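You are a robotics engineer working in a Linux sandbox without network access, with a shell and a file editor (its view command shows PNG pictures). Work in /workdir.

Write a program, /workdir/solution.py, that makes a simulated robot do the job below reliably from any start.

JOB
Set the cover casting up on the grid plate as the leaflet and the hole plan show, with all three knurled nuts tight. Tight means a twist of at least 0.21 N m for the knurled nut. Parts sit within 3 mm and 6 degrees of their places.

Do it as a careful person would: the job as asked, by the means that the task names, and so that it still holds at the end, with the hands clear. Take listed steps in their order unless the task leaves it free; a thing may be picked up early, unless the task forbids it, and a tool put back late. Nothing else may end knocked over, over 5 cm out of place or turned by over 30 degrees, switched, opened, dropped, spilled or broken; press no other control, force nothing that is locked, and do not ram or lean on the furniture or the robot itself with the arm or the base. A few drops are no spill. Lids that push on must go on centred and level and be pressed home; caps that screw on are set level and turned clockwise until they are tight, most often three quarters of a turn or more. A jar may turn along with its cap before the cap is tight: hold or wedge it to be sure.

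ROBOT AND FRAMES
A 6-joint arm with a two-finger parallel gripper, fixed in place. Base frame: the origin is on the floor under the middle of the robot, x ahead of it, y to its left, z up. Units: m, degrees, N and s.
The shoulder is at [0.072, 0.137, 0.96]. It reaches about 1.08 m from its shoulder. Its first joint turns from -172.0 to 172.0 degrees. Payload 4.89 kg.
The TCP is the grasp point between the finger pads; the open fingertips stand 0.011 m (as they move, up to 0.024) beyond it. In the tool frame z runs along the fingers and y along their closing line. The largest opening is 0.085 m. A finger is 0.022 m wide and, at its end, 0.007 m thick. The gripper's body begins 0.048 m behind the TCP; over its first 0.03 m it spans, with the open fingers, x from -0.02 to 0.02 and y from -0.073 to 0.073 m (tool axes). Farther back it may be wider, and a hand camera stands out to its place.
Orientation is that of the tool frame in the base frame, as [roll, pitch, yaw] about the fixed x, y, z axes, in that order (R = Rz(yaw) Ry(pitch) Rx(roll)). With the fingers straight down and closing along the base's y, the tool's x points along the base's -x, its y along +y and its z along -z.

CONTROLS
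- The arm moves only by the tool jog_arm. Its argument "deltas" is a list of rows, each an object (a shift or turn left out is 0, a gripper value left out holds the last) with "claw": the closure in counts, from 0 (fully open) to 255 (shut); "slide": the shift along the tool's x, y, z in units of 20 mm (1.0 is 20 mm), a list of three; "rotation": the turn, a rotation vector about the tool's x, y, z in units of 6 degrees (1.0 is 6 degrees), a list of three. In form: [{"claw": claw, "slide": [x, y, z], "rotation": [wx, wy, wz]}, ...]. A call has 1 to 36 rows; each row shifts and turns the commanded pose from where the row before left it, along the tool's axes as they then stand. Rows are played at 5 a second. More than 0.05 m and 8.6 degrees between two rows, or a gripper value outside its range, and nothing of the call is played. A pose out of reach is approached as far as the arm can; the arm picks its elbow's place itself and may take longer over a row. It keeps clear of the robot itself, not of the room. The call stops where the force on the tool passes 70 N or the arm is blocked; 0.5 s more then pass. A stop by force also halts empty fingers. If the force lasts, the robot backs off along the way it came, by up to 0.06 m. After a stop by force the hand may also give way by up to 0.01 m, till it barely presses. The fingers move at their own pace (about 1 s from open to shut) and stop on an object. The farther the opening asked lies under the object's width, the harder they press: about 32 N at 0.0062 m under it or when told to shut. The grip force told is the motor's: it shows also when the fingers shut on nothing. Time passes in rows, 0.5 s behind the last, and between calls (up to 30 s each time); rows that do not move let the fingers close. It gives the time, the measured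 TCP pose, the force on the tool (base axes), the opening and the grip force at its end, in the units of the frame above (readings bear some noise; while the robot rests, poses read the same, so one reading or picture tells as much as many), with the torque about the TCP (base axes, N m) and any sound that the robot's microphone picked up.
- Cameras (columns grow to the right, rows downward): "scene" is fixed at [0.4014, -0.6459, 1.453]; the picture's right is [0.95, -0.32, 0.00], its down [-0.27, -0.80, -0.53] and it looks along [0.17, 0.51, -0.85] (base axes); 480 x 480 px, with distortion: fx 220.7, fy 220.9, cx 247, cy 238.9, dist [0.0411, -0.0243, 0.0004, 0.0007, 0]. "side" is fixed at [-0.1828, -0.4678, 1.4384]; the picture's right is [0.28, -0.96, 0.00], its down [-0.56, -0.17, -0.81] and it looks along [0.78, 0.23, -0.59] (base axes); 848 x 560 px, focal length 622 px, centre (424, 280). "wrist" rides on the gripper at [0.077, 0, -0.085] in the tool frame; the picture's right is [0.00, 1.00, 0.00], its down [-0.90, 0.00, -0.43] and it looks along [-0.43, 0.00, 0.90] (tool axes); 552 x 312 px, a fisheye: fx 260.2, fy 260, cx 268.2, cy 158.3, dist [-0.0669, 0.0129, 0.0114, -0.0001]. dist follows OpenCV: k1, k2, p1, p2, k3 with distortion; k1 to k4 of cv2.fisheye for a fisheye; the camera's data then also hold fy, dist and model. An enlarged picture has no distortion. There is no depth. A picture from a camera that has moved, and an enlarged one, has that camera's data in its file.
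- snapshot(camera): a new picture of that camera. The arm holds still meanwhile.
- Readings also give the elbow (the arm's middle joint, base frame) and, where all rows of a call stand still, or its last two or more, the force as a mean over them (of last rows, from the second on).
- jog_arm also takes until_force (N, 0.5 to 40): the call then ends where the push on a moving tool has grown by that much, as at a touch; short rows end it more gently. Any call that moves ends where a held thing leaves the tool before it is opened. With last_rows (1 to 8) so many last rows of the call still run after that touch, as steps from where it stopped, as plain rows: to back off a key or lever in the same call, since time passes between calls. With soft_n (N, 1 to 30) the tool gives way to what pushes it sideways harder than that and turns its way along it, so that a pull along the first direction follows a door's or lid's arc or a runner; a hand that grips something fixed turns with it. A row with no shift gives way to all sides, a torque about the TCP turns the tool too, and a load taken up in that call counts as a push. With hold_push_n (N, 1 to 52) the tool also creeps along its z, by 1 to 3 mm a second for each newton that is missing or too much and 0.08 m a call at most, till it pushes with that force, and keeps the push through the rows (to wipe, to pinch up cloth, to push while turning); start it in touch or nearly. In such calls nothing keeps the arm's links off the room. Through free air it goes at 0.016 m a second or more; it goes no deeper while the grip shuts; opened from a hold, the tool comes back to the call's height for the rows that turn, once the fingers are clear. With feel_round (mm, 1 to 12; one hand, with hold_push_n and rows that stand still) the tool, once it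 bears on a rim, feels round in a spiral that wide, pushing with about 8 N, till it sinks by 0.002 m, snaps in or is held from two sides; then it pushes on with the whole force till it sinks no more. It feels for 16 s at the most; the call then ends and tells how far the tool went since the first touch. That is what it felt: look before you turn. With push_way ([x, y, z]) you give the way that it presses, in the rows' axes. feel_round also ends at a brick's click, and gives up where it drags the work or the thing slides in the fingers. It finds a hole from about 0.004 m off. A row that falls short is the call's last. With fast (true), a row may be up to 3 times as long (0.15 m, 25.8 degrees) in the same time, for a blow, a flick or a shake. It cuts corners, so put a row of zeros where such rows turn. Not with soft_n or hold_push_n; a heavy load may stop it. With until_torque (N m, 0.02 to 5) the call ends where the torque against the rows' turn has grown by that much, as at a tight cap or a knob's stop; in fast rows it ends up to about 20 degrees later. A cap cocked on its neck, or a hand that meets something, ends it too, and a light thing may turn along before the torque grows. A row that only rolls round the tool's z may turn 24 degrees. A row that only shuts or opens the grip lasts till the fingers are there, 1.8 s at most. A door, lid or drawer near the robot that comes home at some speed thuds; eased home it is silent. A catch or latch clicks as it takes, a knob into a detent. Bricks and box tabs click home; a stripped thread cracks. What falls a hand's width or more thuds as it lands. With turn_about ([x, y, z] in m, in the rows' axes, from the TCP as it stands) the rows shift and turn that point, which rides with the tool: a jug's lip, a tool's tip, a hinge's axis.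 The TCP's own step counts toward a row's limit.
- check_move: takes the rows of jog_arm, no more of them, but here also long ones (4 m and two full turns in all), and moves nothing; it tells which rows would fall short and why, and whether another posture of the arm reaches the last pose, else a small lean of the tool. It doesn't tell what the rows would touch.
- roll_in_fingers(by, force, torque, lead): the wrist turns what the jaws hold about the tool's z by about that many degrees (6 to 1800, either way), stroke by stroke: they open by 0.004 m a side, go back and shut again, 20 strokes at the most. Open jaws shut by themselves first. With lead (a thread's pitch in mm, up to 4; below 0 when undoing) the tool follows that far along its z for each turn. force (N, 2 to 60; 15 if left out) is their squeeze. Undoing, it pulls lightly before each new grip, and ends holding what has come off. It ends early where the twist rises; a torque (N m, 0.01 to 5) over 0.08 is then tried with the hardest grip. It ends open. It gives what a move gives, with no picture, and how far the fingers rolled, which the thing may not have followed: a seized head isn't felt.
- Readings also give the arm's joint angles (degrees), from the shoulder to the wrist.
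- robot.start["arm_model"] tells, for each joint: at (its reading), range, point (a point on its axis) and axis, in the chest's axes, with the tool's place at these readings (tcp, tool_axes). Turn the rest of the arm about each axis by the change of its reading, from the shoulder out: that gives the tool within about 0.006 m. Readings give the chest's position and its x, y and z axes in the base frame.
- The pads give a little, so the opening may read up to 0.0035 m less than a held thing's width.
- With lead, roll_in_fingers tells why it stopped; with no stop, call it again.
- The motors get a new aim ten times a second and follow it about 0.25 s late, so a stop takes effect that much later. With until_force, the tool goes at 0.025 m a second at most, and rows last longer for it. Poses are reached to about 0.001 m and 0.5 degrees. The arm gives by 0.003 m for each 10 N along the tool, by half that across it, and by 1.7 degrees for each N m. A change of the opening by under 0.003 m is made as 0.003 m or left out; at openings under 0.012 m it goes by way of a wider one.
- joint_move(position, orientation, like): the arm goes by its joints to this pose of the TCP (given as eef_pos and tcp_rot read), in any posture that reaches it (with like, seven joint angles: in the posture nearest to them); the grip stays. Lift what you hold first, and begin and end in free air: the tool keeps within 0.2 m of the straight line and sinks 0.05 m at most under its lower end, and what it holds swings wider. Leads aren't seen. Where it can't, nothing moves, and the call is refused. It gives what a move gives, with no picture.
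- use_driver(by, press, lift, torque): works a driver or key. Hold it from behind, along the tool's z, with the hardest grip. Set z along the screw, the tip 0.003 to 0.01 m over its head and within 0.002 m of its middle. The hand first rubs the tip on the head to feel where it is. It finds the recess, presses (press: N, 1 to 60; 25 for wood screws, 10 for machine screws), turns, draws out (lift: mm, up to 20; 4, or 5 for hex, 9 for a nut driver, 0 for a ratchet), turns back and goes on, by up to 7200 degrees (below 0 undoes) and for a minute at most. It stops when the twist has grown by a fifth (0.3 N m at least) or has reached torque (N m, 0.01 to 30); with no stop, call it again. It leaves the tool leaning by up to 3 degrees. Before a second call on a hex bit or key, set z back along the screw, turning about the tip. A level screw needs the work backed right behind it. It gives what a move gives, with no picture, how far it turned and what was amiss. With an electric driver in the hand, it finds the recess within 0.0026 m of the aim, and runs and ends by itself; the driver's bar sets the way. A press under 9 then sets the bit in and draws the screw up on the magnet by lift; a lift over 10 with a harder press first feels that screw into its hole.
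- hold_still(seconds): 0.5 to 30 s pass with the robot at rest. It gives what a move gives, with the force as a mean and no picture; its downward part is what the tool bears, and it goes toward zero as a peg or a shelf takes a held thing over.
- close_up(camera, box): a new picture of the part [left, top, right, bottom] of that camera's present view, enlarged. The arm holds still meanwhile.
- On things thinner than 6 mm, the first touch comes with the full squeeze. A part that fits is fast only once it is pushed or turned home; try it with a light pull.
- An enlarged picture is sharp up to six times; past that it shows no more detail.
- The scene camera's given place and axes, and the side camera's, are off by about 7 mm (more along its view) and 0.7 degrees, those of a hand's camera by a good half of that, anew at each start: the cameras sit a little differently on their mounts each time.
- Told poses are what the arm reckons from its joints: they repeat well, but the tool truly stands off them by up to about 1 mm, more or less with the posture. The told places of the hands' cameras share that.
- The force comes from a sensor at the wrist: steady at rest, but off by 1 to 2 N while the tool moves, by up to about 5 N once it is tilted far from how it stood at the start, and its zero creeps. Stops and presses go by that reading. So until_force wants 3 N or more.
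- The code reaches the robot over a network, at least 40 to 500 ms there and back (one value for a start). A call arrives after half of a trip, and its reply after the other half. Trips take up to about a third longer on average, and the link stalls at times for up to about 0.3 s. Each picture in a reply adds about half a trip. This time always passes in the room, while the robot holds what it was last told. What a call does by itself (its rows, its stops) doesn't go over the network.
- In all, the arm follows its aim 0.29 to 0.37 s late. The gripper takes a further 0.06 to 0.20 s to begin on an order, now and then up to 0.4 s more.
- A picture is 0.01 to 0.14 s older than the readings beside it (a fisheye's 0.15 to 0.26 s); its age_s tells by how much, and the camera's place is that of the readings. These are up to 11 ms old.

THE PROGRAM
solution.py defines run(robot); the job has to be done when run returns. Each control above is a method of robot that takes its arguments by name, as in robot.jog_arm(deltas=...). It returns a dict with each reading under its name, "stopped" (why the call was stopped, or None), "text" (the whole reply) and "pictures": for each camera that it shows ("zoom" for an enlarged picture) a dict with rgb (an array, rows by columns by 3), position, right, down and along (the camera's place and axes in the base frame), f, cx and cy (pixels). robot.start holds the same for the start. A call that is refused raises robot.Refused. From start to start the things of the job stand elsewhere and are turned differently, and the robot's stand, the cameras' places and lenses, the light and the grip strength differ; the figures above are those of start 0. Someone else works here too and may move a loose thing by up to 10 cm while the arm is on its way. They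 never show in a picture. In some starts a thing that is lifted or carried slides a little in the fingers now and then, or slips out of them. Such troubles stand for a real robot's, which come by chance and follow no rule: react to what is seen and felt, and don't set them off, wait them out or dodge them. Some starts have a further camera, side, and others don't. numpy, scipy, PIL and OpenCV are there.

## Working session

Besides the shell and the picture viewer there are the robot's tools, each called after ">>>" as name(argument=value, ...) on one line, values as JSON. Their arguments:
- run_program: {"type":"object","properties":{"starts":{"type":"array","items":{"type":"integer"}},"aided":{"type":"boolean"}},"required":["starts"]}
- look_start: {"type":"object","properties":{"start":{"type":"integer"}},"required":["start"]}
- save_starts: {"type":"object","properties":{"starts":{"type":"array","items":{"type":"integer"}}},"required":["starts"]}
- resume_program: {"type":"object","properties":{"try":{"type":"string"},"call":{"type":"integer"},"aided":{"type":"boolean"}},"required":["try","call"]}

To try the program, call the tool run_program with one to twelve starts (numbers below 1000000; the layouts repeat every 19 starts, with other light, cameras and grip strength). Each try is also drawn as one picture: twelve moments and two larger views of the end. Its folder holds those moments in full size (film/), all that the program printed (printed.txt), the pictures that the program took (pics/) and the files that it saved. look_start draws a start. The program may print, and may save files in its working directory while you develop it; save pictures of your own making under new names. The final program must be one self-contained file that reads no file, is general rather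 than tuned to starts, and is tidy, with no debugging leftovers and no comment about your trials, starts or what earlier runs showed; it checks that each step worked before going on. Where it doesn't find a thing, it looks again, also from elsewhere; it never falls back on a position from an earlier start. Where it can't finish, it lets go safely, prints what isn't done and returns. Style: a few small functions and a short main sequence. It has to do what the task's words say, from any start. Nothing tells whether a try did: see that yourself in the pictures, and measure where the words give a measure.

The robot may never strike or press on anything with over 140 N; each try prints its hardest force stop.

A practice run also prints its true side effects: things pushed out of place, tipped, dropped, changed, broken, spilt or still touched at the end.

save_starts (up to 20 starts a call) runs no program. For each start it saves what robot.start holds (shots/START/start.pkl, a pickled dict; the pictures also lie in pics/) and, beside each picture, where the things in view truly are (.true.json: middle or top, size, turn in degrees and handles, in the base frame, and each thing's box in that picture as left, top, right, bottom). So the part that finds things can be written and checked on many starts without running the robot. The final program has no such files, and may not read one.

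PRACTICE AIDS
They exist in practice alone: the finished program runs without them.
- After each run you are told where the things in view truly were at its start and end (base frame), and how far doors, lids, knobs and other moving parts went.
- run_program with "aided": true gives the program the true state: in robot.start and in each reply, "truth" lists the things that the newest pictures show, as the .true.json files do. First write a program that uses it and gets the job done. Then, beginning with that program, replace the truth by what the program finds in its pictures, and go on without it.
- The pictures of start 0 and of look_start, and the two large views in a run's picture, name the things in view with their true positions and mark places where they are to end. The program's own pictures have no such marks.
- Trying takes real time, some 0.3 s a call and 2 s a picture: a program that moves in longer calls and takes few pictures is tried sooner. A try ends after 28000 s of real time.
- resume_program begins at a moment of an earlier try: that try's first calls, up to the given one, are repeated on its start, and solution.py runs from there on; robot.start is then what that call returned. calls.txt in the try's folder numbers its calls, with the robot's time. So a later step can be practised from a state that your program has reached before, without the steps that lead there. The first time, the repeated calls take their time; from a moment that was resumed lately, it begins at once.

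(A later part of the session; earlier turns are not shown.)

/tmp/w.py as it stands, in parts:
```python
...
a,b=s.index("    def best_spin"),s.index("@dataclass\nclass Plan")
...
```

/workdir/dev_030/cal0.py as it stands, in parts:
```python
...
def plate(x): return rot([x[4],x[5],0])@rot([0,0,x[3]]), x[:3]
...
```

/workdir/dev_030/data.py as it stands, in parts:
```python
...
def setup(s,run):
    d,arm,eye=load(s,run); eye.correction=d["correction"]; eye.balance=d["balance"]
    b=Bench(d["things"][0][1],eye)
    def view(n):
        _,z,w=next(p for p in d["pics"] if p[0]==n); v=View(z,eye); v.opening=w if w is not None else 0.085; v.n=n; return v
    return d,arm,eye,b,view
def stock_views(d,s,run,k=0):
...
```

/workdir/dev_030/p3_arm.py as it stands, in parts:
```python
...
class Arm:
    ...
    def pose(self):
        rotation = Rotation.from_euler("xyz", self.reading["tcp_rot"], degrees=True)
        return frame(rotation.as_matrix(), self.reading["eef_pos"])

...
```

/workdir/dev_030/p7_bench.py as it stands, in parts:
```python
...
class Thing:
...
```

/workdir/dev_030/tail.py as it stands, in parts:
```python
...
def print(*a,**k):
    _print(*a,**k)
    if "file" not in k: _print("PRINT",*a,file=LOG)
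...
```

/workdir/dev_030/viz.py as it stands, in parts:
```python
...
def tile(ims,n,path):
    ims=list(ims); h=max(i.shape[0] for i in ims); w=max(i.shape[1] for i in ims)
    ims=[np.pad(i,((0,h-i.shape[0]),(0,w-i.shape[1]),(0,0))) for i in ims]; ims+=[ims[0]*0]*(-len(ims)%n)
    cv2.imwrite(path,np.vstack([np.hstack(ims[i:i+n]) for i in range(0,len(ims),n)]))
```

>>> run_program(starts=[110,111,112,113,114,115,116,117,118,119,120,121])

```text
start 110: the program ran to its end; ended at 1263 s after 317 calls; force stops 0; side effects: none; picture: runs/030_start110/film.png
truly, at the start (base frame, m): rest button middle [0.986, -0.012, 0.756], turned -9.0 degrees; rest button middle [0.759, -0.241, 0.756], turned 13.0 degrees; rest button middle [0.906, -0.335, 0.756], turned 67.0 degrees; bullet dowel middle [0.806, -0.26, 0.763], turned -98.0 degrees; bullet dowel middle [1.036, -0.179, 0.763], turned 62.0 degrees; heel post middle [0.9, -0.063, 0.764], turned -74.0 degrees; heel post middle [0.731, -0.192, 0.749], turned 139.0 degrees; heel post middle [0.593, -0.23, 0.764], turned -17.0 degrees; probe ball post middle [0.987, -0.265, 0.766], turned -95.0 degrees; cover casting middle [0.515, -0.632, 0.756], turned -161.0 degrees; strap clamp middle [0.517, -0.297, 0.746], turned 52.0 degrees; thick washer middle [0.325, -0.53, 0.755], turned -135.0 degrees; strap clamp middle [0.394, -0.466, 0.746], turned -124.0 degrees; thick washer middle [0.361, -0.566, 0.755], turned -135.0 degrees; strap clamp middle [0.276, -0.619, 0.746], turned 141.0 degrees; thick washer middle [0.396, -0.601, 0.755], turned -135.0 degrees
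truly, at the end (base frame, m): rest button middle [0.591, -0.364, 0.766], turned -91.0 degrees; rest button middle [0.676, -0.392, 0.766], turned -78.0 degrees; rest button middle [0.647, -0.308, 0.766], turned 98.0 degrees; bullet dowel middle [0.704, -0.364, 0.773], turned -114.0 degrees; bullet dowel middle [0.619, -0.392, 0.773], turned 77.0 degrees; heel post middle [0.534, -0.421, 0.774], turned -164.0 degrees; heel post middle [0.732, -0.449, 0.774], turned 13.0 degrees; heel post middle [0.704, -0.251, 0.774], turned 44.0 degrees; probe ball post middle [0.648, -0.534, 0.776], turned -111.0 degrees; cover casting middle [0.648, -0.364, 0.798], turned -135.0 degrees; strap clamp middle [0.562, -0.394, 0.798], turned -135.0 degrees; thick washer middle [0.703, -0.421, 0.807], turned -135.0 degrees; strap clamp middle [0.706, -0.422, 0.798], turned -45.0 degrees; thick washer middle [0.562, -0.393, 0.807], turned 135.0 degrees; strap clamp middle [0.677, -0.278, 0.798], turned 45.0 degrees; thick washer middle [0.676, -0.279, 0.807], turned -45.0 degrees
The casting is set up and its three nuts are tight.

start 111: the program ran to its end; ended at 1326 s after 341 calls; force stops 0; side effects: none; picture: runs/030_start111/film.png
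truly, at the start (base frame, m): rest button middle [1.022, 0.005, 0.756], turned 159.0 degrees; rest button middle [0.758, -0.012, 0.756], turned 17.0 degrees; rest button middle [0.978, -0.273, 0.756], turned 34.0 degrees; bullet dowel middle [0.794, 0.08, 0.763], turned 124.0 degrees; bullet dowel middle [0.892, -0.268, 0.763], turned 34.0 degrees; heel post middle [0.778, -0.166, 0.764], turned -60.0 degrees; heel post middle [0.868, -0.364, 0.764], turned -158.0 degrees; heel post middle [0.847, 0.094, 0.764], turned -65.0 degrees; probe ball post middle [0.559, -0.215, 0.766], turned 63.0 degrees; cover casting middle [0.567, -0.555, 0.756], turned 109.0 degrees; strap clamp middle [0.455, -0.262, 0.746], turned -161.0 degrees; thick washer middle [0.325, -0.459, 0.755], turned -135.0 degrees; strap clamp middle [0.399, -0.375, 0.746], turned 89.0 degrees; thick washer middle [0.361, -0.494, 0.755], turned -138.0 degrees; strap clamp middle [0.608, -0.139, 0.746], turned 151.0 degrees; thick washer middle [0.396, -0.53, 0.755], turned -135.0 degrees
truly, at the end (base frame, m): rest button middle [0.675, -0.322, 0.766], turned 129.0 degrees; rest button middle [0.647, -0.237, 0.766], turned 48.0 degrees; rest button middle [0.591, -0.293, 0.766], turned 4.0 degrees; bullet dowel middle [0.619, -0.322, 0.773], turned -45.0 degrees; bullet dowel middle [0.704, -0.293, 0.773], turned 19.0 degrees; heel post middle [0.732, -0.378, 0.774], turned -75.0 degrees; heel post middle [0.704, -0.18, 0.774], turned -98.0 degrees; heel post middle [0.534, -0.35, 0.774], turned 174.0 degrees; probe ball post middle [0.647, -0.463, 0.776], turned 63.0 degrees; cover casting middle [0.648, -0.293, 0.798], turned -135.0 degrees; strap clamp middle [0.706, -0.352, 0.798], turned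 -45.0 degrees; thick washer middle [0.562, -0.322, 0.807], turned 135.0 degrees; strap clamp middle [0.561, -0.323, 0.798], turned -135.0 degrees; thick washer middle [0.704, -0.35, 0.807], turned -139.0 degrees; strap clamp middle [0.678, -0.207, 0.798], turned 45.0 degrees; thick washer middle [0.675, -0.209, 0.807], turned -45.0 degrees
dowel at E2: stopped in row 9: the held thing left the tool; the commanded pose is now the measured one
The casting is set up and its three nuts are tight.

start 112: the program ran to its end; ended at 1331 s after 326 calls; force stops 0; side effects: none; picture: runs/030_start112/film.png
truly, at the start (base frame, m): rest button middle [0.985, -0.181, 0.756], turned 15.0 degrees; rest button middle [0.883, -0.321, 0.756], turned 62.0 degrees; rest button middle [0.863, -0.239, 0.756], turned -146.0 degrees; bullet dowel middle [0.732, -0.029, 0.763], turned 52.0 degrees; bullet dowel middle [0.805, -0.189, 0.763], turned -94.0 degrees; heel post middle [0.555, -0.168, 0.764], turned -117.0 degrees; heel post middle [0.664, -0.124, 0.764], turned 80.0 degrees; heel post middle [0.723, -0.438, 0.764], turned 100.0 degrees; probe ball post middle [0.92, -0.247, 0.766], turned -144.0 degrees; cover casting middle [0.523, -0.566, 0.756], turned -152.0 degrees; strap clamp middle [0.371, -0.347, 0.746], turned -147.0 degrees; thick washer middle [0.325, -0.459, 0.755], turned -135.0 degrees; strap clamp middle [0.501, -0.244, 0.746], turned -137.0 degrees; thick washer middle [0.361, -0.495, 0.755], turned -135.0 degrees; strap clamp middle [0.419, -0.424, 0.746], turned -174.0 degrees; thick washer middle [0.396, -0.53, 0.755], turned -135.0 degrees
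truly, at the end (base frame, m): rest button middle [0.675, -0.322, 0.766], turned -14.0 degrees; rest button middle [0.647, -0.237, 0.766], turned 119.0 degrees; rest button middle [0.591, -0.293, 0.766], turned -71.0 degrees; bullet dowel middle [0.704, -0.293, 0.773], turned 22.0 degrees; bullet dowel middle [0.619, -0.322, 0.773], turned -124.0 degrees; heel post middle [0.704, -0.18, 0.774], turned -58.0 degrees; heel post middle [0.534, -0.35, 0.774], turned -10.0 degrees; heel post middle [0.732, -0.378, 0.774], turned 99.0 degrees; probe ball post middle [0.648, -0.463, 0.776], turned -159.0 degrees; cover casting middle [0.647, -0.294, 0.798], turned -135.0 degrees; strap clamp middle [0.705, -0.352, 0.798], turned -45.0 degrees; thick washer middle [0.704, -0.35, 0.807], turned -135.0 degrees; strap clamp middle [0.676, -0.207, 0.798], turned 45.0 degrees; thick washer middle [0.562, -0.322, 0.807], turned 135.0 degrees; strap clamp middle [0.561, -0.322, 0.798], turned -135.0 degrees; thick washer middle [0.676, -0.208, 0.807], turned -45.0 degrees
nut at D4: the fingers did not get round it
The casting is set up and its three nuts are tight.

start 113: the program ran to its end; ended at 1153 s after 306 calls; force stops 0; side effects: none; picture: runs/030_start113/film.png
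truly, at the start (base frame, m): rest button middle [0.527, -0.266, 0.756], turned 50.0 degrees; rest button middle [0.691, -0.031, 0.756], turned 178.0 degrees; rest button middle [0.819, -0.302, 0.756], turned 121.0 degrees; bullet dowel middle [0.948, -0.179, 0.763], turned -116.0 degrees; bullet dowel middle [0.918, -0.022, 0.763], turned -100.0 degrees; heel post middle [0.622, -0.158, 0.764], turned -6.0 degrees; heel post middle [0.75, -0.279, 0.764], turned -95.0 degrees; heel post middle [0.709, -0.253, 0.764], turned 124.0 degrees; probe ball post middle [0.688, -0.219, 0.766], turned 129.0 degrees; cover casting middle [0.464, -0.592, 0.756], turned 42.0 degrees; strap clamp middle [0.167, -0.653, 0.746], turned -107.0 degrees; thick washer middle [0.255, -0.53, 0.755], turned -135.0 degrees; strap clamp middle [0.383, -0.489, 0.746], turned -168.0 degrees; thick washer middle [0.29, -0.566, 0.755], turned -135.0 degrees; strap clamp middle [0.453, -0.284, 0.746], turned 95.0 degrees; thick washer middle [0.326, -0.601, 0.755], turned -135.0 degrees
truly, at the end (base frame, m): rest button middle [0.52, -0.364, 0.766], turned -10.0 degrees; rest button middle [0.577, -0.307, 0.766], turned -152.0 degrees; rest button middle [0.605, -0.392, 0.766], turned 105.0 degrees; bullet dowel middle [0.548, -0.392, 0.773], turned -116.0 degrees; bullet dowel middle [0.633, -0.364, 0.773], turned -130.0 degrees; heel post middle [0.633, -0.25, 0.774], turned 53.0 degrees; heel post middle [0.463, -0.421, 0.774], turned 175.0 degrees; heel post middle [0.661, -0.449, 0.774], turned 109.0 degrees; probe ball post middle [0.577, -0.534, 0.776], turned 70.0 degrees; cover casting middle [0.576, -0.363, 0.798], turned -135.0 degrees; strap clamp middle [0.491, -0.393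, 0.798], turned -135.0 degrees; thick washer middle [0.634, -0.421, 0.807], turned -135.0 degrees; strap clamp middle [0.634, -0.421, 0.798], turned -45.0 degrees; thick washer middle [0.491, -0.392, 0.807], turned 135.0 degrees; strap clamp middle [0.606, -0.278, 0.798], turned 45.0 degrees; thick washer middle [0.605, -0.28, 0.807], turned -45.0 degrees
The casting is set up and its three nuts are tight.

start 114: the program ran to its end; ended at 1204 s after 303 calls; force stops 0; side effects: none; picture: runs/030_start114/film.png
truly, at the start (base frame, m): rest button middle [1.013, 0.101, 0.756], turned 73.0 degrees; rest button middle [0.822, -0.103, 0.764], turned 54.0 degrees; rest button middle [0.554, -0.146, 0.756], turned 54.0 degrees; bullet dowel middle [0.736, 0.009, 0.763], turned -23.0 degrees; bullet dowel middle [1.076, 0.06, 0.763], turned -23.0 degrees; heel post middle [0.972, -0.133, 0.764], turned 125.0 degrees; heel post middle [1.044, -0.08, 0.764], turned 104.0 degrees; heel post middle [0.766, 0.094, 0.764], turned 72.0 degrees; probe ball post middle [0.797, -0.034, 0.766], turned -121.0 degrees; cover casting middle [0.417, -0.587, 0.756], turned 29.0 degrees; strap clamp middle [0.497, -0.409, 0.746], turned -69.0 degrees; thick washer middle [0.361, -0.354, 0.755], turned -135.0 degrees; strap clamp middle [0.493, -0.246, 0.746], turned 132.0 degrees; thick washer middle [0.396, -0.389, 0.755], turned -134.0 degrees; strap clamp middle [0.512, -0.519, 0.746], turned -35.0 degrees; thick washer middle [0.431, -0.424, 0.755], turned -135.0 degrees
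truly, at the end (base frame, m): rest button middle [0.711, -0.216, 0.766], turned 43.0 degrees; rest button middle [0.625, -0.187, 0.766], turned 84.0 degrees; rest button middle [0.683, -0.131, 0.766], turned 98.0 degrees; bullet dowel middle [0.739, -0.187, 0.773], turned -54.0 degrees; bullet dowel middle [0.654, -0.216, 0.773], turned 83.0 degrees; heel post middle [0.57, -0.244, 0.774], turned 140.0 degrees; heel post middle [0.767, -0.272, 0.774], turned -165.0 degrees; heel post middle [0.739, -0.074, 0.774], turned 102.0 degrees; probe ball post middle [0.682, -0.357, 0.776], turned 179.0 degrees; cover casting middle [0.682, -0.187, 0.798], turned -135.0 degrees; strap clamp middle [0.741, -0.246, 0.798], turned -45.0 degrees; thick washer middle [0.739, -0.244, 0.807], turned -135.0 degrees; strap clamp middle [0.596, -0.217, 0.798], turned -135.0 degrees; thick washer middle [0.598, -0.216, 0.807], turned -46.0 degrees; strap clamp middle [0.712, -0.101, 0.798], turned 45.0 degrees; thick washer middle [0.711, -0.102, 0.807], turned -45.0 degrees
The casting is set up and its three nuts are tight.

start 115: the program ran to its end; ended at 1273 s after 321 calls; force stops 0; side effects: none; picture: runs/030_start115/film.png
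truly, at the start (base frame, m): rest button middle [0.779, -0.25, 0.756], turned -61.0 degrees; rest button middle [0.785, -0.353, 0.756], turned 72.0 degrees; rest button middle [0.914, -0.194, 0.756], turned -136.0 degrees; bullet dowel middle [0.891, 0.015, 0.763], turned -44.0 degrees; bullet dowel middle [0.675, -0.038, 0.763], turned -51.0 degrees; heel post middle [0.877, -0.181, 0.749], turned -133.0 degrees; heel post middle [0.662, -0.109, 0.764], turned 68.0 degrees; heel post middle [0.979, -0.093, 0.764], turned -66.0 degrees; probe ball post middle [0.754, -0.391, 0.766], turned -65.0 degrees; cover casting middle [0.412, -0.465, 0.756], turned -112.0 degrees; strap clamp middle [0.324, -0.387, 0.746], turned -132.0 degrees; thick washer middle [0.255, -0.46, 0.755], turned -135.0 degrees; strap clamp middle [0.516, -0.176, 0.746], turned 15.0 degrees; thick washer middle [0.29, -0.495, 0.755], turned -135.0 degrees; strap clamp middle [0.404, -0.272, 0.746], turned 30.0 degrees; thick washer middle [0.325, -0.53, 0.755], turned -135.0 degrees
truly, at the end (base frame, m): rest button middle [0.52, -0.294, 0.766], turned 180.0 degrees; rest button middle [0.605, -0.322, 0.766], turned 28.0 degrees; rest button middle [0.576, -0.237, 0.766], turned -106.0 degrees; bullet dowel middle [0.548, -0.322, 0.773], turned -74.0 degrees; bullet dowel middle [0.633, -0.294, 0.773], turned -82.0 degrees; heel post middle [0.661, -0.379, 0.774], turned -90.0 degrees; heel post middle [0.633, -0.18, 0.774], turned 129.0 degrees; heel post middle [0.463, -0.35, 0.774], turned -51.0 degrees; probe ball post middle [0.576, -0.463, 0.776], turned -65.0 degrees; cover casting middle [0.576, -0.294, 0.798], turned -135.0 degrees; strap clamp middle [0.635, -0.352, 0.798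], turned -45.0 degrees; thick washer middle [0.633, -0.35, 0.807], turned -135.0 degrees; strap clamp middle [0.606, -0.208, 0.798], turned 45.0 degrees; thick washer middle [0.492, -0.322, 0.807], turned 135.0 degrees; strap clamp middle [0.491, -0.323, 0.798], turned -135.0 degrees; thick washer middle [0.605, -0.208, 0.807], turned -45.0 degrees
The casting is set up and its three nuts are tight.

start 116: the program ran to its end; ended at 1200 s after 306 calls; force stops 0; side effects: none; picture: runs/030_start116/film.png
truly, at the start (base frame, m): rest button middle [0.857, -0.17, 0.756], turned 101.0 degrees; rest button middle [0.621, -0.029, 0.756], turned -45.0 degrees; rest button middle [0.469, -0.24, 0.756], turned 52.0 degrees; bullet dowel middle [0.826, -0.257, 0.763], turned 117.0 degrees; bullet dowel middle [0.763, 0.006, 0.763], turned 132.0 degrees; heel post middle [0.652, -0.146, 0.764], turned 79.0 degrees; heel post middle [0.572, -0.139, 0.764], turned 112.0 degrees; heel post middle [0.745, -0.171, 0.764], turned 132.0 degrees; probe ball post middle [0.776, -0.199, 0.766], turned -9.0 degrees; cover casting middle [0.477, -0.547, 0.756], turned -110.0 degrees; strap clamp middle [0.108, -0.553, 0.746], turned -141.0 degrees; thick washer middle [0.255, -0.46, 0.755], turned -135.0 degrees; strap clamp middle [0.386, -0.417, 0.746], turned -46.0 degrees; thick washer middle [0.291, -0.495, 0.755], turned -138.0 degrees; strap clamp middle [0.428, -0.683, 0.746], turned -9.0 degrees; thick washer middle [0.325, -0.53, 0.755], turned -135.0 degrees
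truly, at the end (base frame, m): rest button middle [0.604, -0.322, 0.766], turned 70.0 degrees; rest button middle [0.52, -0.294, 0.766], turned -135.0 degrees; rest button middle [0.576, -0.237, 0.766], turned 112.0 degrees; bullet dowel middle [0.633, -0.293, 0.773], turned 102.0 degrees; bullet dowel middle [0.549, -0.322, 0.773], turned 147.0 degrees; heel post middle [0.661, -0.378, 0.774], turned 19.0 degrees; heel post middle [0.633, -0.18, 0.774], turned 172.0 degrees; heel post middle [0.463, -0.35, 0.774], turned 58.0 degrees; probe ball post middle [0.576, -0.463, 0.776], turned -97.0 degrees; cover casting middle [0.577, -0.294, 0.798], turned -135.0 degrees; strap clamp middle [0.49, -0.324, 0.798], turned -135.0 degrees; thick washer middle [0.491, -0.322, 0.807], turned 135.0 degrees; strap clamp middle [0.606, -0.208, 0.798], turned 45.0 degrees; thick washer middle [0.633, -0.351, 0.807], turned -138.0 degrees; strap clamp middle [0.634, -0.351, 0.798], turned -45.0 degrees; thick washer middle [0.605, -0.209, 0.807], turned -45.0 degrees
The casting is set up and its three nuts are tight.

start 117: the program ran to its end; ended at 1432 s after 360 calls; force stops 0; side effects: none; picture: runs/030_start117/film.png
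truly, at the start (base frame, m): rest button middle [0.792, -0.289, 0.75], turned 45.0 degrees; rest button middle [0.935, -0.207, 0.756], turned -30.0 degrees; rest button middle [0.854, -0.322, 0.756], turned -117.0 degrees; bullet dowel middle [0.975, -0.152, 0.763], turned 125.0 degrees; bullet dowel middle [0.765, -0.395, 0.763], turned -111.0 degrees; heel post middle [0.633, -0.161, 0.764], turned 8.0 degrees; heel post middle [0.919, -0.249, 0.764], turned -163.0 degrees; heel post middle [0.665, -0.082, 0.764], turned -49.0 degrees; probe ball post middle [0.863, -0.251, 0.766], turned -51.0 degrees; cover casting middle [0.503, -0.605, 0.756], turned 102.0 degrees; strap clamp middle [0.444, -0.331, 0.746], turned -91.0 degrees; thick washer middle [0.29, -0.495, 0.755], turned -135.0 degrees; strap clamp middle [0.42, -0.452, 0.746], turned 0.0 degrees; thick washer middle [0.325, -0.53, 0.755], turned -135.0 degrees; strap clamp middle [0.507, -0.235, 0.746], turned 153.0 degrees; thick washer middle [0.361, -0.566, 0.755], turned -135.0 degrees
truly, at the end (base frame, m): rest button middle [0.64, -0.357, 0.766], turned -136.0 degrees; rest button middle [0.555, -0.328, 0.766], turned -90.0 degrees; rest button middle [0.612, -0.272, 0.766], turned -72.0 degrees; bullet dowel middle [0.668, -0.329, 0.773], turned 95.0 degrees; bullet dowel middle [0.583, -0.357, 0.773], turned -112.0 degrees; heel post middle [0.668, -0.216, 0.774], turned 71.0 degrees; heel post middle [0.696, -0.413, 0.774], turned -179.0 degrees; heel post middle [0.499, -0.385, 0.774], turned -173.0 degrees; probe ball post middle [0.611, -0.499, 0.776], turned -51.0 degrees; cover casting middle [0.612, -0.328, 0.798], turned -135.0 degrees; strap clamp middle [0.669, -0.387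, 0.798], turned -45.0 degrees; thick washer middle [0.668, -0.386, 0.807], turned -135.0 degrees; strap clamp middle [0.525, -0.357, 0.798], turned -135.0 degrees; thick washer middle [0.526, -0.358, 0.807], turned 135.0 degrees; strap clamp middle [0.642, -0.242, 0.798], turned 45.0 degrees; thick washer middle [0.641, -0.244, 0.807], turned -45.0 degrees
clamp at B1: stopped in row 4: the held thing left the tool; the commanded pose is now the measured one
nut at B1: the fingers did not get round it
The casting is set up and its three nuts are tight.

start 118: the program ran to its end; ended at 1457 s after 395 calls; force stops 0; side effects: none; picture: runs/030_start118/film.png
truly, at the start (base frame, m): rest button middle [0.981, -0.163, 0.756], turned 29.0 degrees; rest button middle [0.632, -0.061, 0.756], turned -160.0 degrees; rest button middle [0.725, -0.009, 0.756], turned -151.0 degrees; bullet dowel middle [0.717, -0.077, 0.763], turned 160.0 degrees; bullet dowel middle [0.853, -0.293, 0.763], turned 98.0 degrees; heel post middle [0.695, -0.159, 0.764], turned 20.0 degrees; heel post middle [0.925, -0.23, 0.764], turned 33.0 degrees; heel post middle [0.904, 0.004, 0.764], turned -10.0 degrees; probe ball post middle [0.556, -0.272, 0.766], turned -31.0 degrees; cover casting middle [0.535, -0.586, 0.756], turned 31.0 degrees; strap clamp middle [0.407, -0.438, 0.746], turned 41.0 degrees; thick washer middle [0.29, -0.495, 0.755], turned -135.0 degrees; strap clamp middle [0.262, -0.636, 0.746], turned 54.0 degrees; thick washer middle [0.325, -0.53, 0.755], turned -135.0 degrees; strap clamp middle [0.447, -0.489, 0.746], turned -146.0 degrees; thick washer middle [0.361, -0.566, 0.755], turned -135.0 degrees
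truly, at the end (base frame, m): rest button middle [0.555, -0.328, 0.766], turned -61.0 degrees; rest button middle [0.64, -0.357, 0.766], turned -30.0 degrees; rest button middle [0.612, -0.272, 0.766], turned -121.0 degrees; bullet dowel middle [0.583, -0.357, 0.773], turned 129.0 degrees; bullet dowel middle [0.668, -0.328, 0.773], turned 83.0 degrees; heel post middle [0.696, -0.413, 0.774], turned 121.0 degrees; heel post middle [0.498, -0.385, 0.774], turned 63.0 degrees; heel post middle [0.669, -0.215, 0.774], turned 57.0 degrees; probe ball post middle [0.612, -0.498, 0.776], turned -60.0 degrees; cover casting middle [0.612, -0.328, 0.798], turned -135.0 degrees; strap clamp middle [0.526, -0.358, 0.798], turned -135.0 degrees; thick washer middle [0.669, -0.386, 0.807], turned -135.0 degrees; strap clamp middle [0.642, -0.243, 0.798], turned 45.0 degrees; thick washer middle [0.526, -0.357, 0.807], turned 135.0 degrees; strap clamp middle [0.67, -0.387, 0.798], turned -45.0 degrees; thick washer middle [0.641, -0.243, 0.807], turned -45.0 degrees
button at E1: stopped in row 11: the held thing left the tool; the commanded pose is now the measured one
heel at A1: stopped in row 5: the held thing left the tool; the commanded pose is now the measured one
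heel at A1: stopped in row 10: the held thing left the tool; the commanded pose is now the measured one
The casting is set up and its three nuts are tight.

start 119: the program ran to its end; ended at 1166 s after 304 calls; force stops 0; side effects: none; picture: runs/030_start119/film.png
truly, at the start (base frame, m): rest button middle [0.851, 0.04, 0.756], turned -105.0 degrees; rest button middle [0.686, 0.001, 0.756], turned 120.0 degrees; rest button middle [0.872, -0.083, 0.756], turned -166.0 degrees; bullet dowel middle [0.767, -0.217, 0.763], turned -34.0 degrees; bullet dowel middle [0.626, 0.032, 0.763], turned -167.0 degrees; heel post middle [0.619, -0.082, 0.764], turned -120.0 degrees; heel post middle [0.545, -0.056, 0.764], turned -74.0 degrees; heel post middle [0.838, -0.247, 0.764], turned -10.0 degrees; probe ball post middle [0.429, -0.228, 0.766], turned -115.0 degrees; cover casting middle [0.391, -0.578, 0.756], turned -40.0 degrees; strap clamp middle [0.3, -0.348, 0.746], turned 9.0 degrees; thick washer middle [0.219, -0.424, 0.755], turned -135.0 degrees; strap clamp middle [0.155, -0.498, 0.746], turned -45.0 degrees; thick washer middle [0.255, -0.46, 0.755], turned -135.0 degrees; strap clamp middle [0.373, -0.405, 0.746], turned -145.0 degrees; thick washer middle [0.29, -0.495, 0.755], turned -135.0 degrees
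truly, at the end (base frame, m): rest button middle [0.541, -0.202, 0.766], turned -90.0 degrees; rest button middle [0.484, -0.259, 0.766], turned 30.0 degrees; rest button middle [0.569, -0.287, 0.766], turned 164.0 degrees; bullet dowel middle [0.597, -0.258, 0.773], turned -49.0 degrees; bullet dowel middle [0.512, -0.286, 0.773], turned 163.0 degrees; heel post middle [0.428, -0.315, 0.774], turned 135.0 degrees; heel post middle [0.626, -0.343, 0.774], turned -89.0 degrees; heel post middle [0.598, -0.145, 0.774], turned 49.0 degrees; probe ball post middle [0.541, -0.428, 0.776], turned -130.0 degrees; cover casting middle [0.54, -0.258, 0.798], turned -135.0 degrees; strap clamp middle [0.599, -0.317, 0.798], turned -45.0 degrees; thick washer middle [0.598, -0.315, 0.807], turned -135.0 degrees; strap clamp middle [0.571, -0.173, 0.798], turned 45.0 degrees; thick washer middle [0.456, -0.287, 0.807], turned 135.0 degrees; strap clamp middle [0.456, -0.288, 0.798], turned -135.0 degrees; thick washer middle [0.57, -0.173, 0.807], turned -45.0 degrees
The casting is set up and its three nuts are tight.

start 120: the program ran to its end; ended at 1195 s after 330 calls; force stops 0; side effects: none; picture: runs/030_start120/film.png
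truly, at the start (base frame, m): rest button middle [0.691, -0.272, 0.756], turned 70.0 degrees; rest button middle [0.729, -0.222, 0.756], turned -48.0 degrees; rest button middle [1.102, -0.063, 0.756], turned -64.0 degrees; bullet dowel middle [1.048, -0.33, 0.763], turned -116.0 degrees; bullet dowel middle [1.048, -0.222, 0.763], turned -177.0 degrees; heel post middle [0.83, -0.068, 0.764], turned 155.0 degrees; heel post middle [0.906, 0.02, 0.764], turned -56.0 degrees; heel post middle [0.825, -0.144, 0.764], turned 49.0 degrees; probe ball post middle [0.597, -0.283, 0.766], turned -154.0 degrees; cover casting middle [0.669, -0.59, 0.756], turned 6.0 degrees; strap clamp middle [0.52, -0.34, 0.746], turned -136.0 degrees; thick washer middle [0.432, -0.495, 0.755], turned -135.0 degrees; strap clamp middle [0.404, -0.659, 0.746], turned -26.0 degrees; thick washer middle [0.467, -0.53, 0.755], turned -135.0 degrees; strap clamp middle [0.513, -0.726, 0.746], turned 72.0 degrees; thick washer middle [0.502, -0.565, 0.755], turned -135.0 degrees
truly, at the end (base frame, m): rest button middle [0.697, -0.329, 0.766], turned 129.0 degrees; rest button middle [0.753, -0.272, 0.766], turned -1.0 degrees; rest button middle [0.782, -0.356, 0.766], turned -94.0 degrees; bullet dowel middle [0.81, -0.329, 0.773], turned 139.0 degrees; bullet dowel middle [0.725, -0.357, 0.773], turned 33.0 degrees; heel post middle [0.809, -0.215, 0.774], turned -161.0 degrees; heel post middle [0.838, -0.413, 0.774], turned -72.0 degrees; heel post middle [0.641, -0.385, 0.774], turned 94.0 degrees; probe ball post middle [0.753, -0.498, 0.776], turned -154.0 degrees; cover casting middle [0.753, -0.329, 0.798], turned -135.0 degrees; strap clamp middle [0.811, -0.387, 0.798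], turned -45.0 degrees; thick washer middle [0.81, -0.386, 0.807], turned -147.0 degrees; strap clamp middle [0.783, -0.243, 0.798], turned 45.0 degrees; thick washer middle [0.668, -0.357, 0.807], turned -45.0 degrees; strap clamp middle [0.668, -0.358, 0.798], turned -135.0 degrees; thick washer middle [0.782, -0.244, 0.807], turned -45.0 degrees
nut at D4: stopped in row 14: the held thing left the tool; the commanded pose is now the measured one
The casting is set up and its three nuts are tight.

start 121: the program ran to its end; ended at 1143 s after 307 calls; force stops 0; side effects: none; picture: runs/030_start121/film.png
truly, at the start (base frame, m): rest button middle [0.58, -0.179, 0.756], turned -168.0 degrees; rest button middle [0.482, -0.208, 0.756], turned 146.0 degrees; rest button middle [0.61, -0.138, 0.756], turned 22.0 degrees; bullet dowel middle [0.887, -0.244, 0.763], turned -91.0 degrees; bullet dowel middle [0.739, 0.05, 0.763], turned -108.0 degrees; heel post middle [0.765, -0.358, 0.764], turned 3.0 degrees; heel post middle [0.798, -0.472, 0.764], turned -149.0 degrees; heel post middle [0.653, -0.182, 0.764], turned 114.0 degrees; probe ball post middle [0.732, -0.417, 0.766], turned -31.0 degrees; cover casting middle [0.297, -0.749, 0.756], turned -5.0 degrees; strap clamp middle [0.375, -0.309, 0.746], turned 67.0 degrees; thick washer middle [0.219, -0.495, 0.755], turned -135.0 degrees; strap clamp middle [0.21, -0.63, 0.746], turned 168.0 degrees; thick washer middle [0.255, -0.53, 0.755], turned -135.0 degrees; strap clamp middle [0.466, -0.608, 0.746], turned -79.0 degrees; thick washer middle [0.29, -0.566, 0.755], turned -135.0 degrees
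truly, at the end (base frame, m): rest button middle [0.569, -0.357, 0.766], turned -168.0 degrees; rest button middle [0.541, -0.272, 0.766], turned -154.0 degrees; rest button middle [0.485, -0.328, 0.766], turned -54.0 degrees; bullet dowel middle [0.598, -0.329, 0.773], turned -105.0 degrees; bullet dowel middle [0.513, -0.357, 0.773], turned -152.0 degrees; heel post middle [0.428, -0.385, 0.774], turned -86.0 degrees; heel post middle [0.626, -0.413, 0.774], turned -73.0 degrees; heel post middle [0.598, -0.216, 0.774], turned 174.0 degrees; probe ball post middle [0.541, -0.498, 0.776], turned -46.0 degrees; cover casting middle [0.541, -0.329, 0.798], turned -135.0 degrees; strap clamp middle [0.455, -0.359, 0.798], turned -135.0 degrees; thick washer middle [0.597, -0.385, 0.807], turned -135.0 degrees; strap clamp middle [0.6, -0.387, 0.798], turned -45.0 degrees; thick washer middle [0.456, -0.356, 0.807], turned 135.0 degrees; strap clamp middle [0.572, -0.242, 0.798], turned 45.0 degrees; thick washer middle [0.57, -0.244, 0.807], turned -45.0 degrees
The casting is set up and its three nuts are tight.
```

```bash
cd /workdir/runs; ls 030_start118 030_start118/film; cat 030_start118/printed.txt
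```

```text
030_start118:
calls.txt
film
film.png
pics
printed.txt
solution.py

030_start118/film:
00_0s.png
01_25s.png
02_99s.png
03_130s.png
04_192s.png
05_281s.png
06_352s.png
07_545s.png
08_692s.png
09_856s.png
10_1259s.png
11_1457s.png
button at E1: stopped in row 11: the held thing left the tool; the commanded pose is now the measured one
heel at A1: stopped in row 5: the held thing left the tool; the commanded pose is now the measured one
heel at A1: stopped in row 10: the held thing left the tool; the commanded pose is now the measured one
The casting is set up and its three nuts are tight.
```

View /workdir/runs/030_start118/film.png

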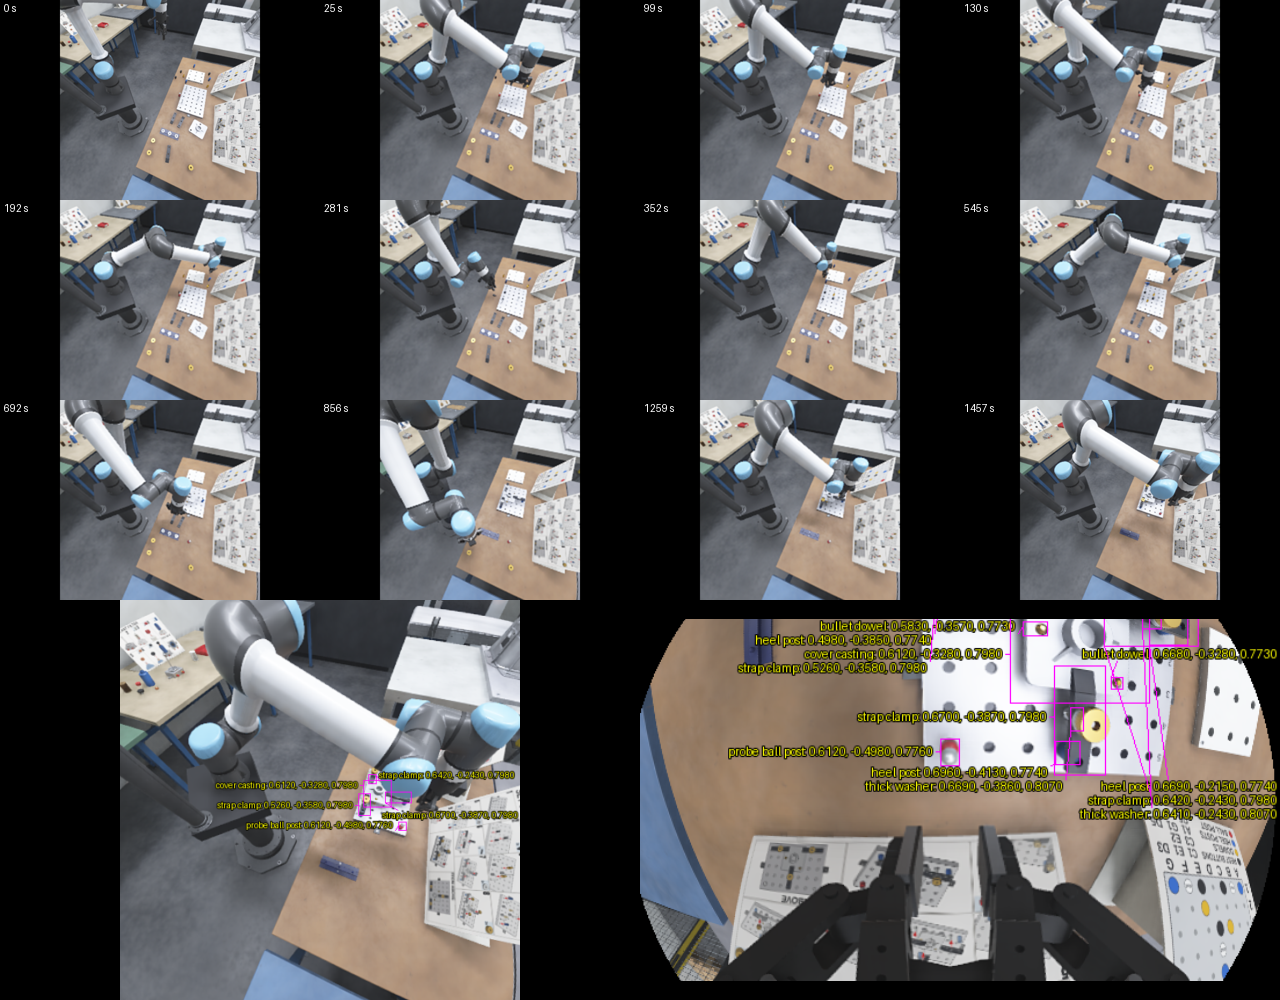

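```bash
cd /workdir/runs; for s in 40 47 51 41 48 43; do echo "== $s"; cat 029_start$s/printed.txt | cut -c1-200; ls 029_start$s | grep stock | tr '\n' ' '; echo; done; cat /workdir/dev/x_drop2.py; cat /workdir/dev/t_103b.py; cat /workdir/dev/viz.py
```

```text
== 40
button at C1: the fingers did not get round it
button at C1: TEST DROP at row 10/11
dowel at E2: TEST DROP at row 6/19
casting at D2: TEST DROP at row 6/14
casting at D2: no casting was found
casting at D2: no casting was found
casting at D2: no casting was found
casting at D2: no casting was found
casting at D2: no casting was found
casting at D2: no casting was found
casting at D2: no casting was found
Stopped: casting at D2 did not work out. Not done: casting at D2, clamp at B1, clamp at F1, clamp at D4, washer at B1, washer at F1, washer at D4, nut at B1, nut at F1, nut at D4, ball at G5
stock012.jpg stock030.jpg stock052.jpg stock130.jpg stock209.jpg stock223.jpg stock235.jpg stock249.jpg stock261.jpg stock275.jpg stock287.jpg 
== 47
button at C1: TEST DROP at row 14/15
dowel at C3: TEST DROP at row 6/12
heel at A1: TEST DROP at row 10/11
casting at D2: TEST DROP at row 14/15
casting at D2: no casting was found
casting at D2: no casting was found
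casting at D2: no casting was found
casting at D2: no casting was found
casting at D2: no casting was found
casting at D2: no casting was found
casting at D2: no casting was found
Stopped: casting at D2 did not work out. Not done: casting at D2, clamp at B1, clamp at F1, clamp at D4, washer at B1, washer at F1, washer at D4, nut at B1, nut at F1, nut at D4, ball at G5
stock012.jpg stock032.jpg stock098.jpg stock162.jpg stock228.jpg stock242.jpg stock254.jpg stock268.jpg stock280.jpg stock294.jpg stock306.jpg 
== 51
casting at D2: TEST DROP at row 13/14
casting at D2: no casting was found
casting at D2: no casting was found
casting at D2: no casting was found
casting at D2: no casting was found
casting at D2: no casting was found
casting at D2: no casting was found
casting at D2: no casting was found
Stopped: casting at D2 did not work out. Not done: casting at D2, clamp at B1, clamp at F1, clamp at D4, washer at B1, washer at F1, washer at D4, nut at B1, nut at F1, nut at D4, ball at G5
stock016.jpg stock153.jpg stock167.jpg stock179.jpg stock193.jpg stock205.jpg stock219.jpg stock231.jpg 
== 41
heel at G1: TEST DROP at row 16/17
heel at D5: the fingers did not get round it
casting at D2: TEST DROP at row 3/19
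clamp at B1: TEST DROP at row 11/21
clamp at F1: TEST DROP at row 5/12
washer at D4: TEST DROP at row 13/19
washer at D4: no washer was found
washer at D4: no washer was found
washer at D4: no washer was found
washer at D4: no washer was found
washer at D4: no washer was found
washer at D4: no washer was found
washer at D4: no washer was found
Stopped: washer at D4 did not work out. Not done: washer at D4, nut at B1, nut at F1, nut at D4, ball at G5
stock012.jpg stock134.jpg stock168.jpg stock217.jpg stock254.jpg stock302.jpg stock404.jpg stock418.jpg stock430.jpg stock444.jpg stock456.jpg stock470.jpg stock482.jpg 
== 48
button at C1: TEST DROP at row 13/14
button at E1: the fingers did not get round it
button at E1: TEST DROP at row 3/14
clamp at B1: TEST DROP at row 13/16
clamp at D4: no clamp was found
clamp at D4: no clamp was found
washer at D4: TEST DROP at row 16/19
washer at D4: no washer was found
washer at D4: the washer is not where it was
washer at D4: no washer was found
washer at D4: no washer was found
washer at D4: no washer was found
washer at D4: no washer was found
washer at D4: no washer was found
Stopped: washer at D4 did not work out. Not done: washer at D4, nut at B1, nut at F1, nut at D4, ball at G5
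stock014.jpg stock034.jpg stock068.jpg stock089.jpg stock241.jpg stock283.jpg stock297.jpg stock361.jpg stock375.jpg stock402.jpg stock416.jpg stock428.jpg stock442.jpg stock454.jpg 
== 43
washer at B1: TEST DROP at row 19/21
washer at F1: TEST DROP at row 14/15
washer at D4: no washer was found
washer at D4: no washer was found
washer at D4: no washer was found
washer at D4: no washer was found
washer at D4: no washer was found
washer at D4: no washer was found
washer at D4: no washer was found
washer at D4: no washer was found
Stopped: washer at D4 did not work out. Not done: washer at D4, nut at B1, nut at F1, nut at D4, ball at G5
stock012.jpg stock208.jpg stock244.jpg stock272.jpg stock286.jpg stock298.jpg stock312.jpg stock324.jpg stock338.jpg stock350.jpg 

RNG=[None]; DROPPED=set(); ODDS={"nut":0.3,"washer":0.3,"clamp":0.25,"casting":0.2,"ball":0.6}
_home=Job.put_home
def _drop(self,plan):
    if RNG[0] is None: RNG[0]=np.random.default_rng(int(abs(self.bench.plate[0,3])*1e7)+5)
    key=(plan.thing.kind,sum(not t.loose for t in self.bench.things))
    first=key not in DROPPED; DROPPED.add(key)
    if first and RNG[0].random()<ODDS.get(plan.thing.kind,0.17):
        load=apply(self.in_hand,self.held.shape.corners)
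        ends=[self.arm.within_reach(raised(p,max(self.bench.plate[2,3]+0.075-apply(p,load)[:,2].min(),0))) for p in (self.arm.pose,plan.put)]
        rows=self.arm.rows(ends,0.025); k=min(int(RNG[0].integers(3,21)),len(rows)-1); n=len(rows); rows=rows[:k+3]; rows[k]["claw"]=claw_counts(self.arm.opening+0.008)
        self.arm.jog(rows+PAUSE+PAUSE)
        raise Trouble(f"TEST DROP at row {k}/{n}")
    return _home(self,plan)
Job.put_home=_drop
import sys,time,os
os.environ["OMP_NUM_THREADS"]="1"; os.environ["OPENBLAS_NUM_THREADS"]="1"
exec(open("/workdir/dev/data.py").read())
d,arm,eye,b,view=setup(103,"027")
b.things=[Thing(*t) for t in d["things"]]; P=inverse(b.plate)
vs=[view(n) for n in stock_views(d,103,"027",1)]; b.take_stock(vs,lost="ball")
t=b.loose()[0]; goal=b.plate@shift(.12,.08,-.012)
print(plan_move(arm,b,t,goal,upright_grips("ball")))
p=next(filter(None,ways_round(arm,b,"ball",goal))); room=Room(arm,b,t)
print(p.cost,np.round((P@p.take)[:3],2),[(z,round(room.clearance(raised(p.take,z*MM),p.grip.width+PLAY)*1000,1)) for z in (0,2,4,8,12,16,20,24,27,30,35,45,60,80,110)])
vs=[view(n) for n in stock_views(d,103,"027",2)]; b.things.remove(t); b.note_screens(); b.find_top(vs)
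images=[b.unexplained(v,"red") for v in vs]
for seed in b.seeds("ball",vs,images):
    print("seed",np.round(apply(P,seed)*1000),b.supports(seed))
    for th,q in b.candidates("ball",seed,vs,images): print("   ",np.round(apply(P,th.middle)*1000),th.stance,round(q,2),has_room(th,b.things),round(b.merit(th,q,vs,images),2))
ims=[]
for v in vs[:3]:
    c=v.project(t.middle).astype(int); x,y=np.clip(c,60,490); ims.append(cv2.resize(np.hstack([v.raw[y-60:y+60,x-60:x+60,::-1],np.dstack([np.uint8(255*b.unexplained(v,"red")[y-60:y+60,x-60:x+60])]*3)]),None,fx=2,fy=2))
cv2.imwrite("../v/a.jpg",np.hstack(ims))
def draw(view, items, scale=1, extras=False):
    im=cv2.resize(np.ascontiguousarray(view.raw[...,::-1]),None,fx=scale,fy=scale,interpolation=cv2.INTER_CUBIC)
    for it in items:
        shape,pose=it[:2]; shape=SHAPES[shape] if isinstance(shape,str) else shape
        if extras:
            for pc in shape.blinds+shape.bulk:
                pts,_,_=rim(apply(pose,pc),view,3)
                for u in (view.project(pts)+.5)*scale: cv2.circle(im,(int(u[0]),int(u[1])),0,(255,0,255),-1)
        pts,n,h=outline(shape,pose,view,0.7*MM)
        for u in (view.project(pts)+.5)*scale: cv2.circle(im,(int(u[0]),int(u[1])),0 if scale<2 else 1,(0,255,0),-1)
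        if len(it)>2:
            u=view.project(apply(pose,shape.middle))*scale
            if abs(u).max()<5000: cv2.putText(im,it[2],(int(u[0])+8,int(u[1])-8),0,.38,(0,255,255),1)
    return im
def tile(ims,n,path):
    ims=list(ims); h=max(i.shape[0] for i in ims); w=max(i.shape[1] for i in ims)
    ims=[np.pad(i,((0,h-i.shape[0]),(0,w-i.shape[1]),(0,0))) for i in ims]; ims+=[ims[0]*0]*(-len(ims)%n)
    cv2.imwrite(path,np.vstack([np.hstack(ims[i:i+n]) for i in range(0,len(ims),n)]))
```

```bash
cd /workdir/dev; cat > t_29.py <<'E'
import sys,time,os
exec(open("/workdir/dev/data.py").read())
CASES={40:(4,[0.503,-0.484,0.77]),47:(4,None),51:(1,None),41:(6,None),48:(7,None),43:(3,None)}
rows=[]
for s,(k,p) in CASES.items():
    d,arm,eye,b,view=setup(s,"029"); b.things=[Thing(*t) for t in d["things"]]
    vs=[view(n) for n in stock_views(d,s,"029",k)]
    print(s,[v.n for v in vs],vs[0].raw.shape)
    v=min(vs,key=lambda v:np.linalg.norm((v.pose[:3,3]-b.plate[:3,3])[:2]))
    rows.append(np.ascontiguousarray(v.raw[...,::-1]))
tile(rows,3,"../v/a.jpg")
E
python3 t_29.py; sed -n 1,3p ../runs/029_start40/calls.txt; ls ../runs/029_start40 | head -30
```

```text
40 [209, 211, 213, 215, 217, 219] (552, 552, 3)
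47 [228, 230, 232, 234, 236, 238] (552, 552, 3)
51 [153, 155, 157, 159, 161, 163] (552, 552, 3)
41 [404, 406, 408, 410, 412, 414] (552, 552, 3)
48 [361, 363, 365, 367, 369, 371] (552, 552, 3)
43 [272, 274, 276, 278, 280, 282] (552, 552, 3)
1 2.2 s jog_arm
2 2.6 s close_up
3 5.7 s jog_arm
calls.txt
film
film.png
fit023.jpg
fit028.jpg
fit043.jpg
fit050.jpg
fit062.jpg
fit069.jpg
fit075.jpg
fit077.jpg
fit084.jpg
fit089.jpg
fit092.jpg
fit099.jpg
fit104.jpg
fit107.jpg
fit114.jpg
fit119.jpg
fit121.jpg
fit128.jpg
fit142.jpg
fit149.jpg
fit154.jpg
fit157.jpg
fit164.jpg
fit169.jpg
fit171.jpg
fit178.jpg
fit183.jpg
```

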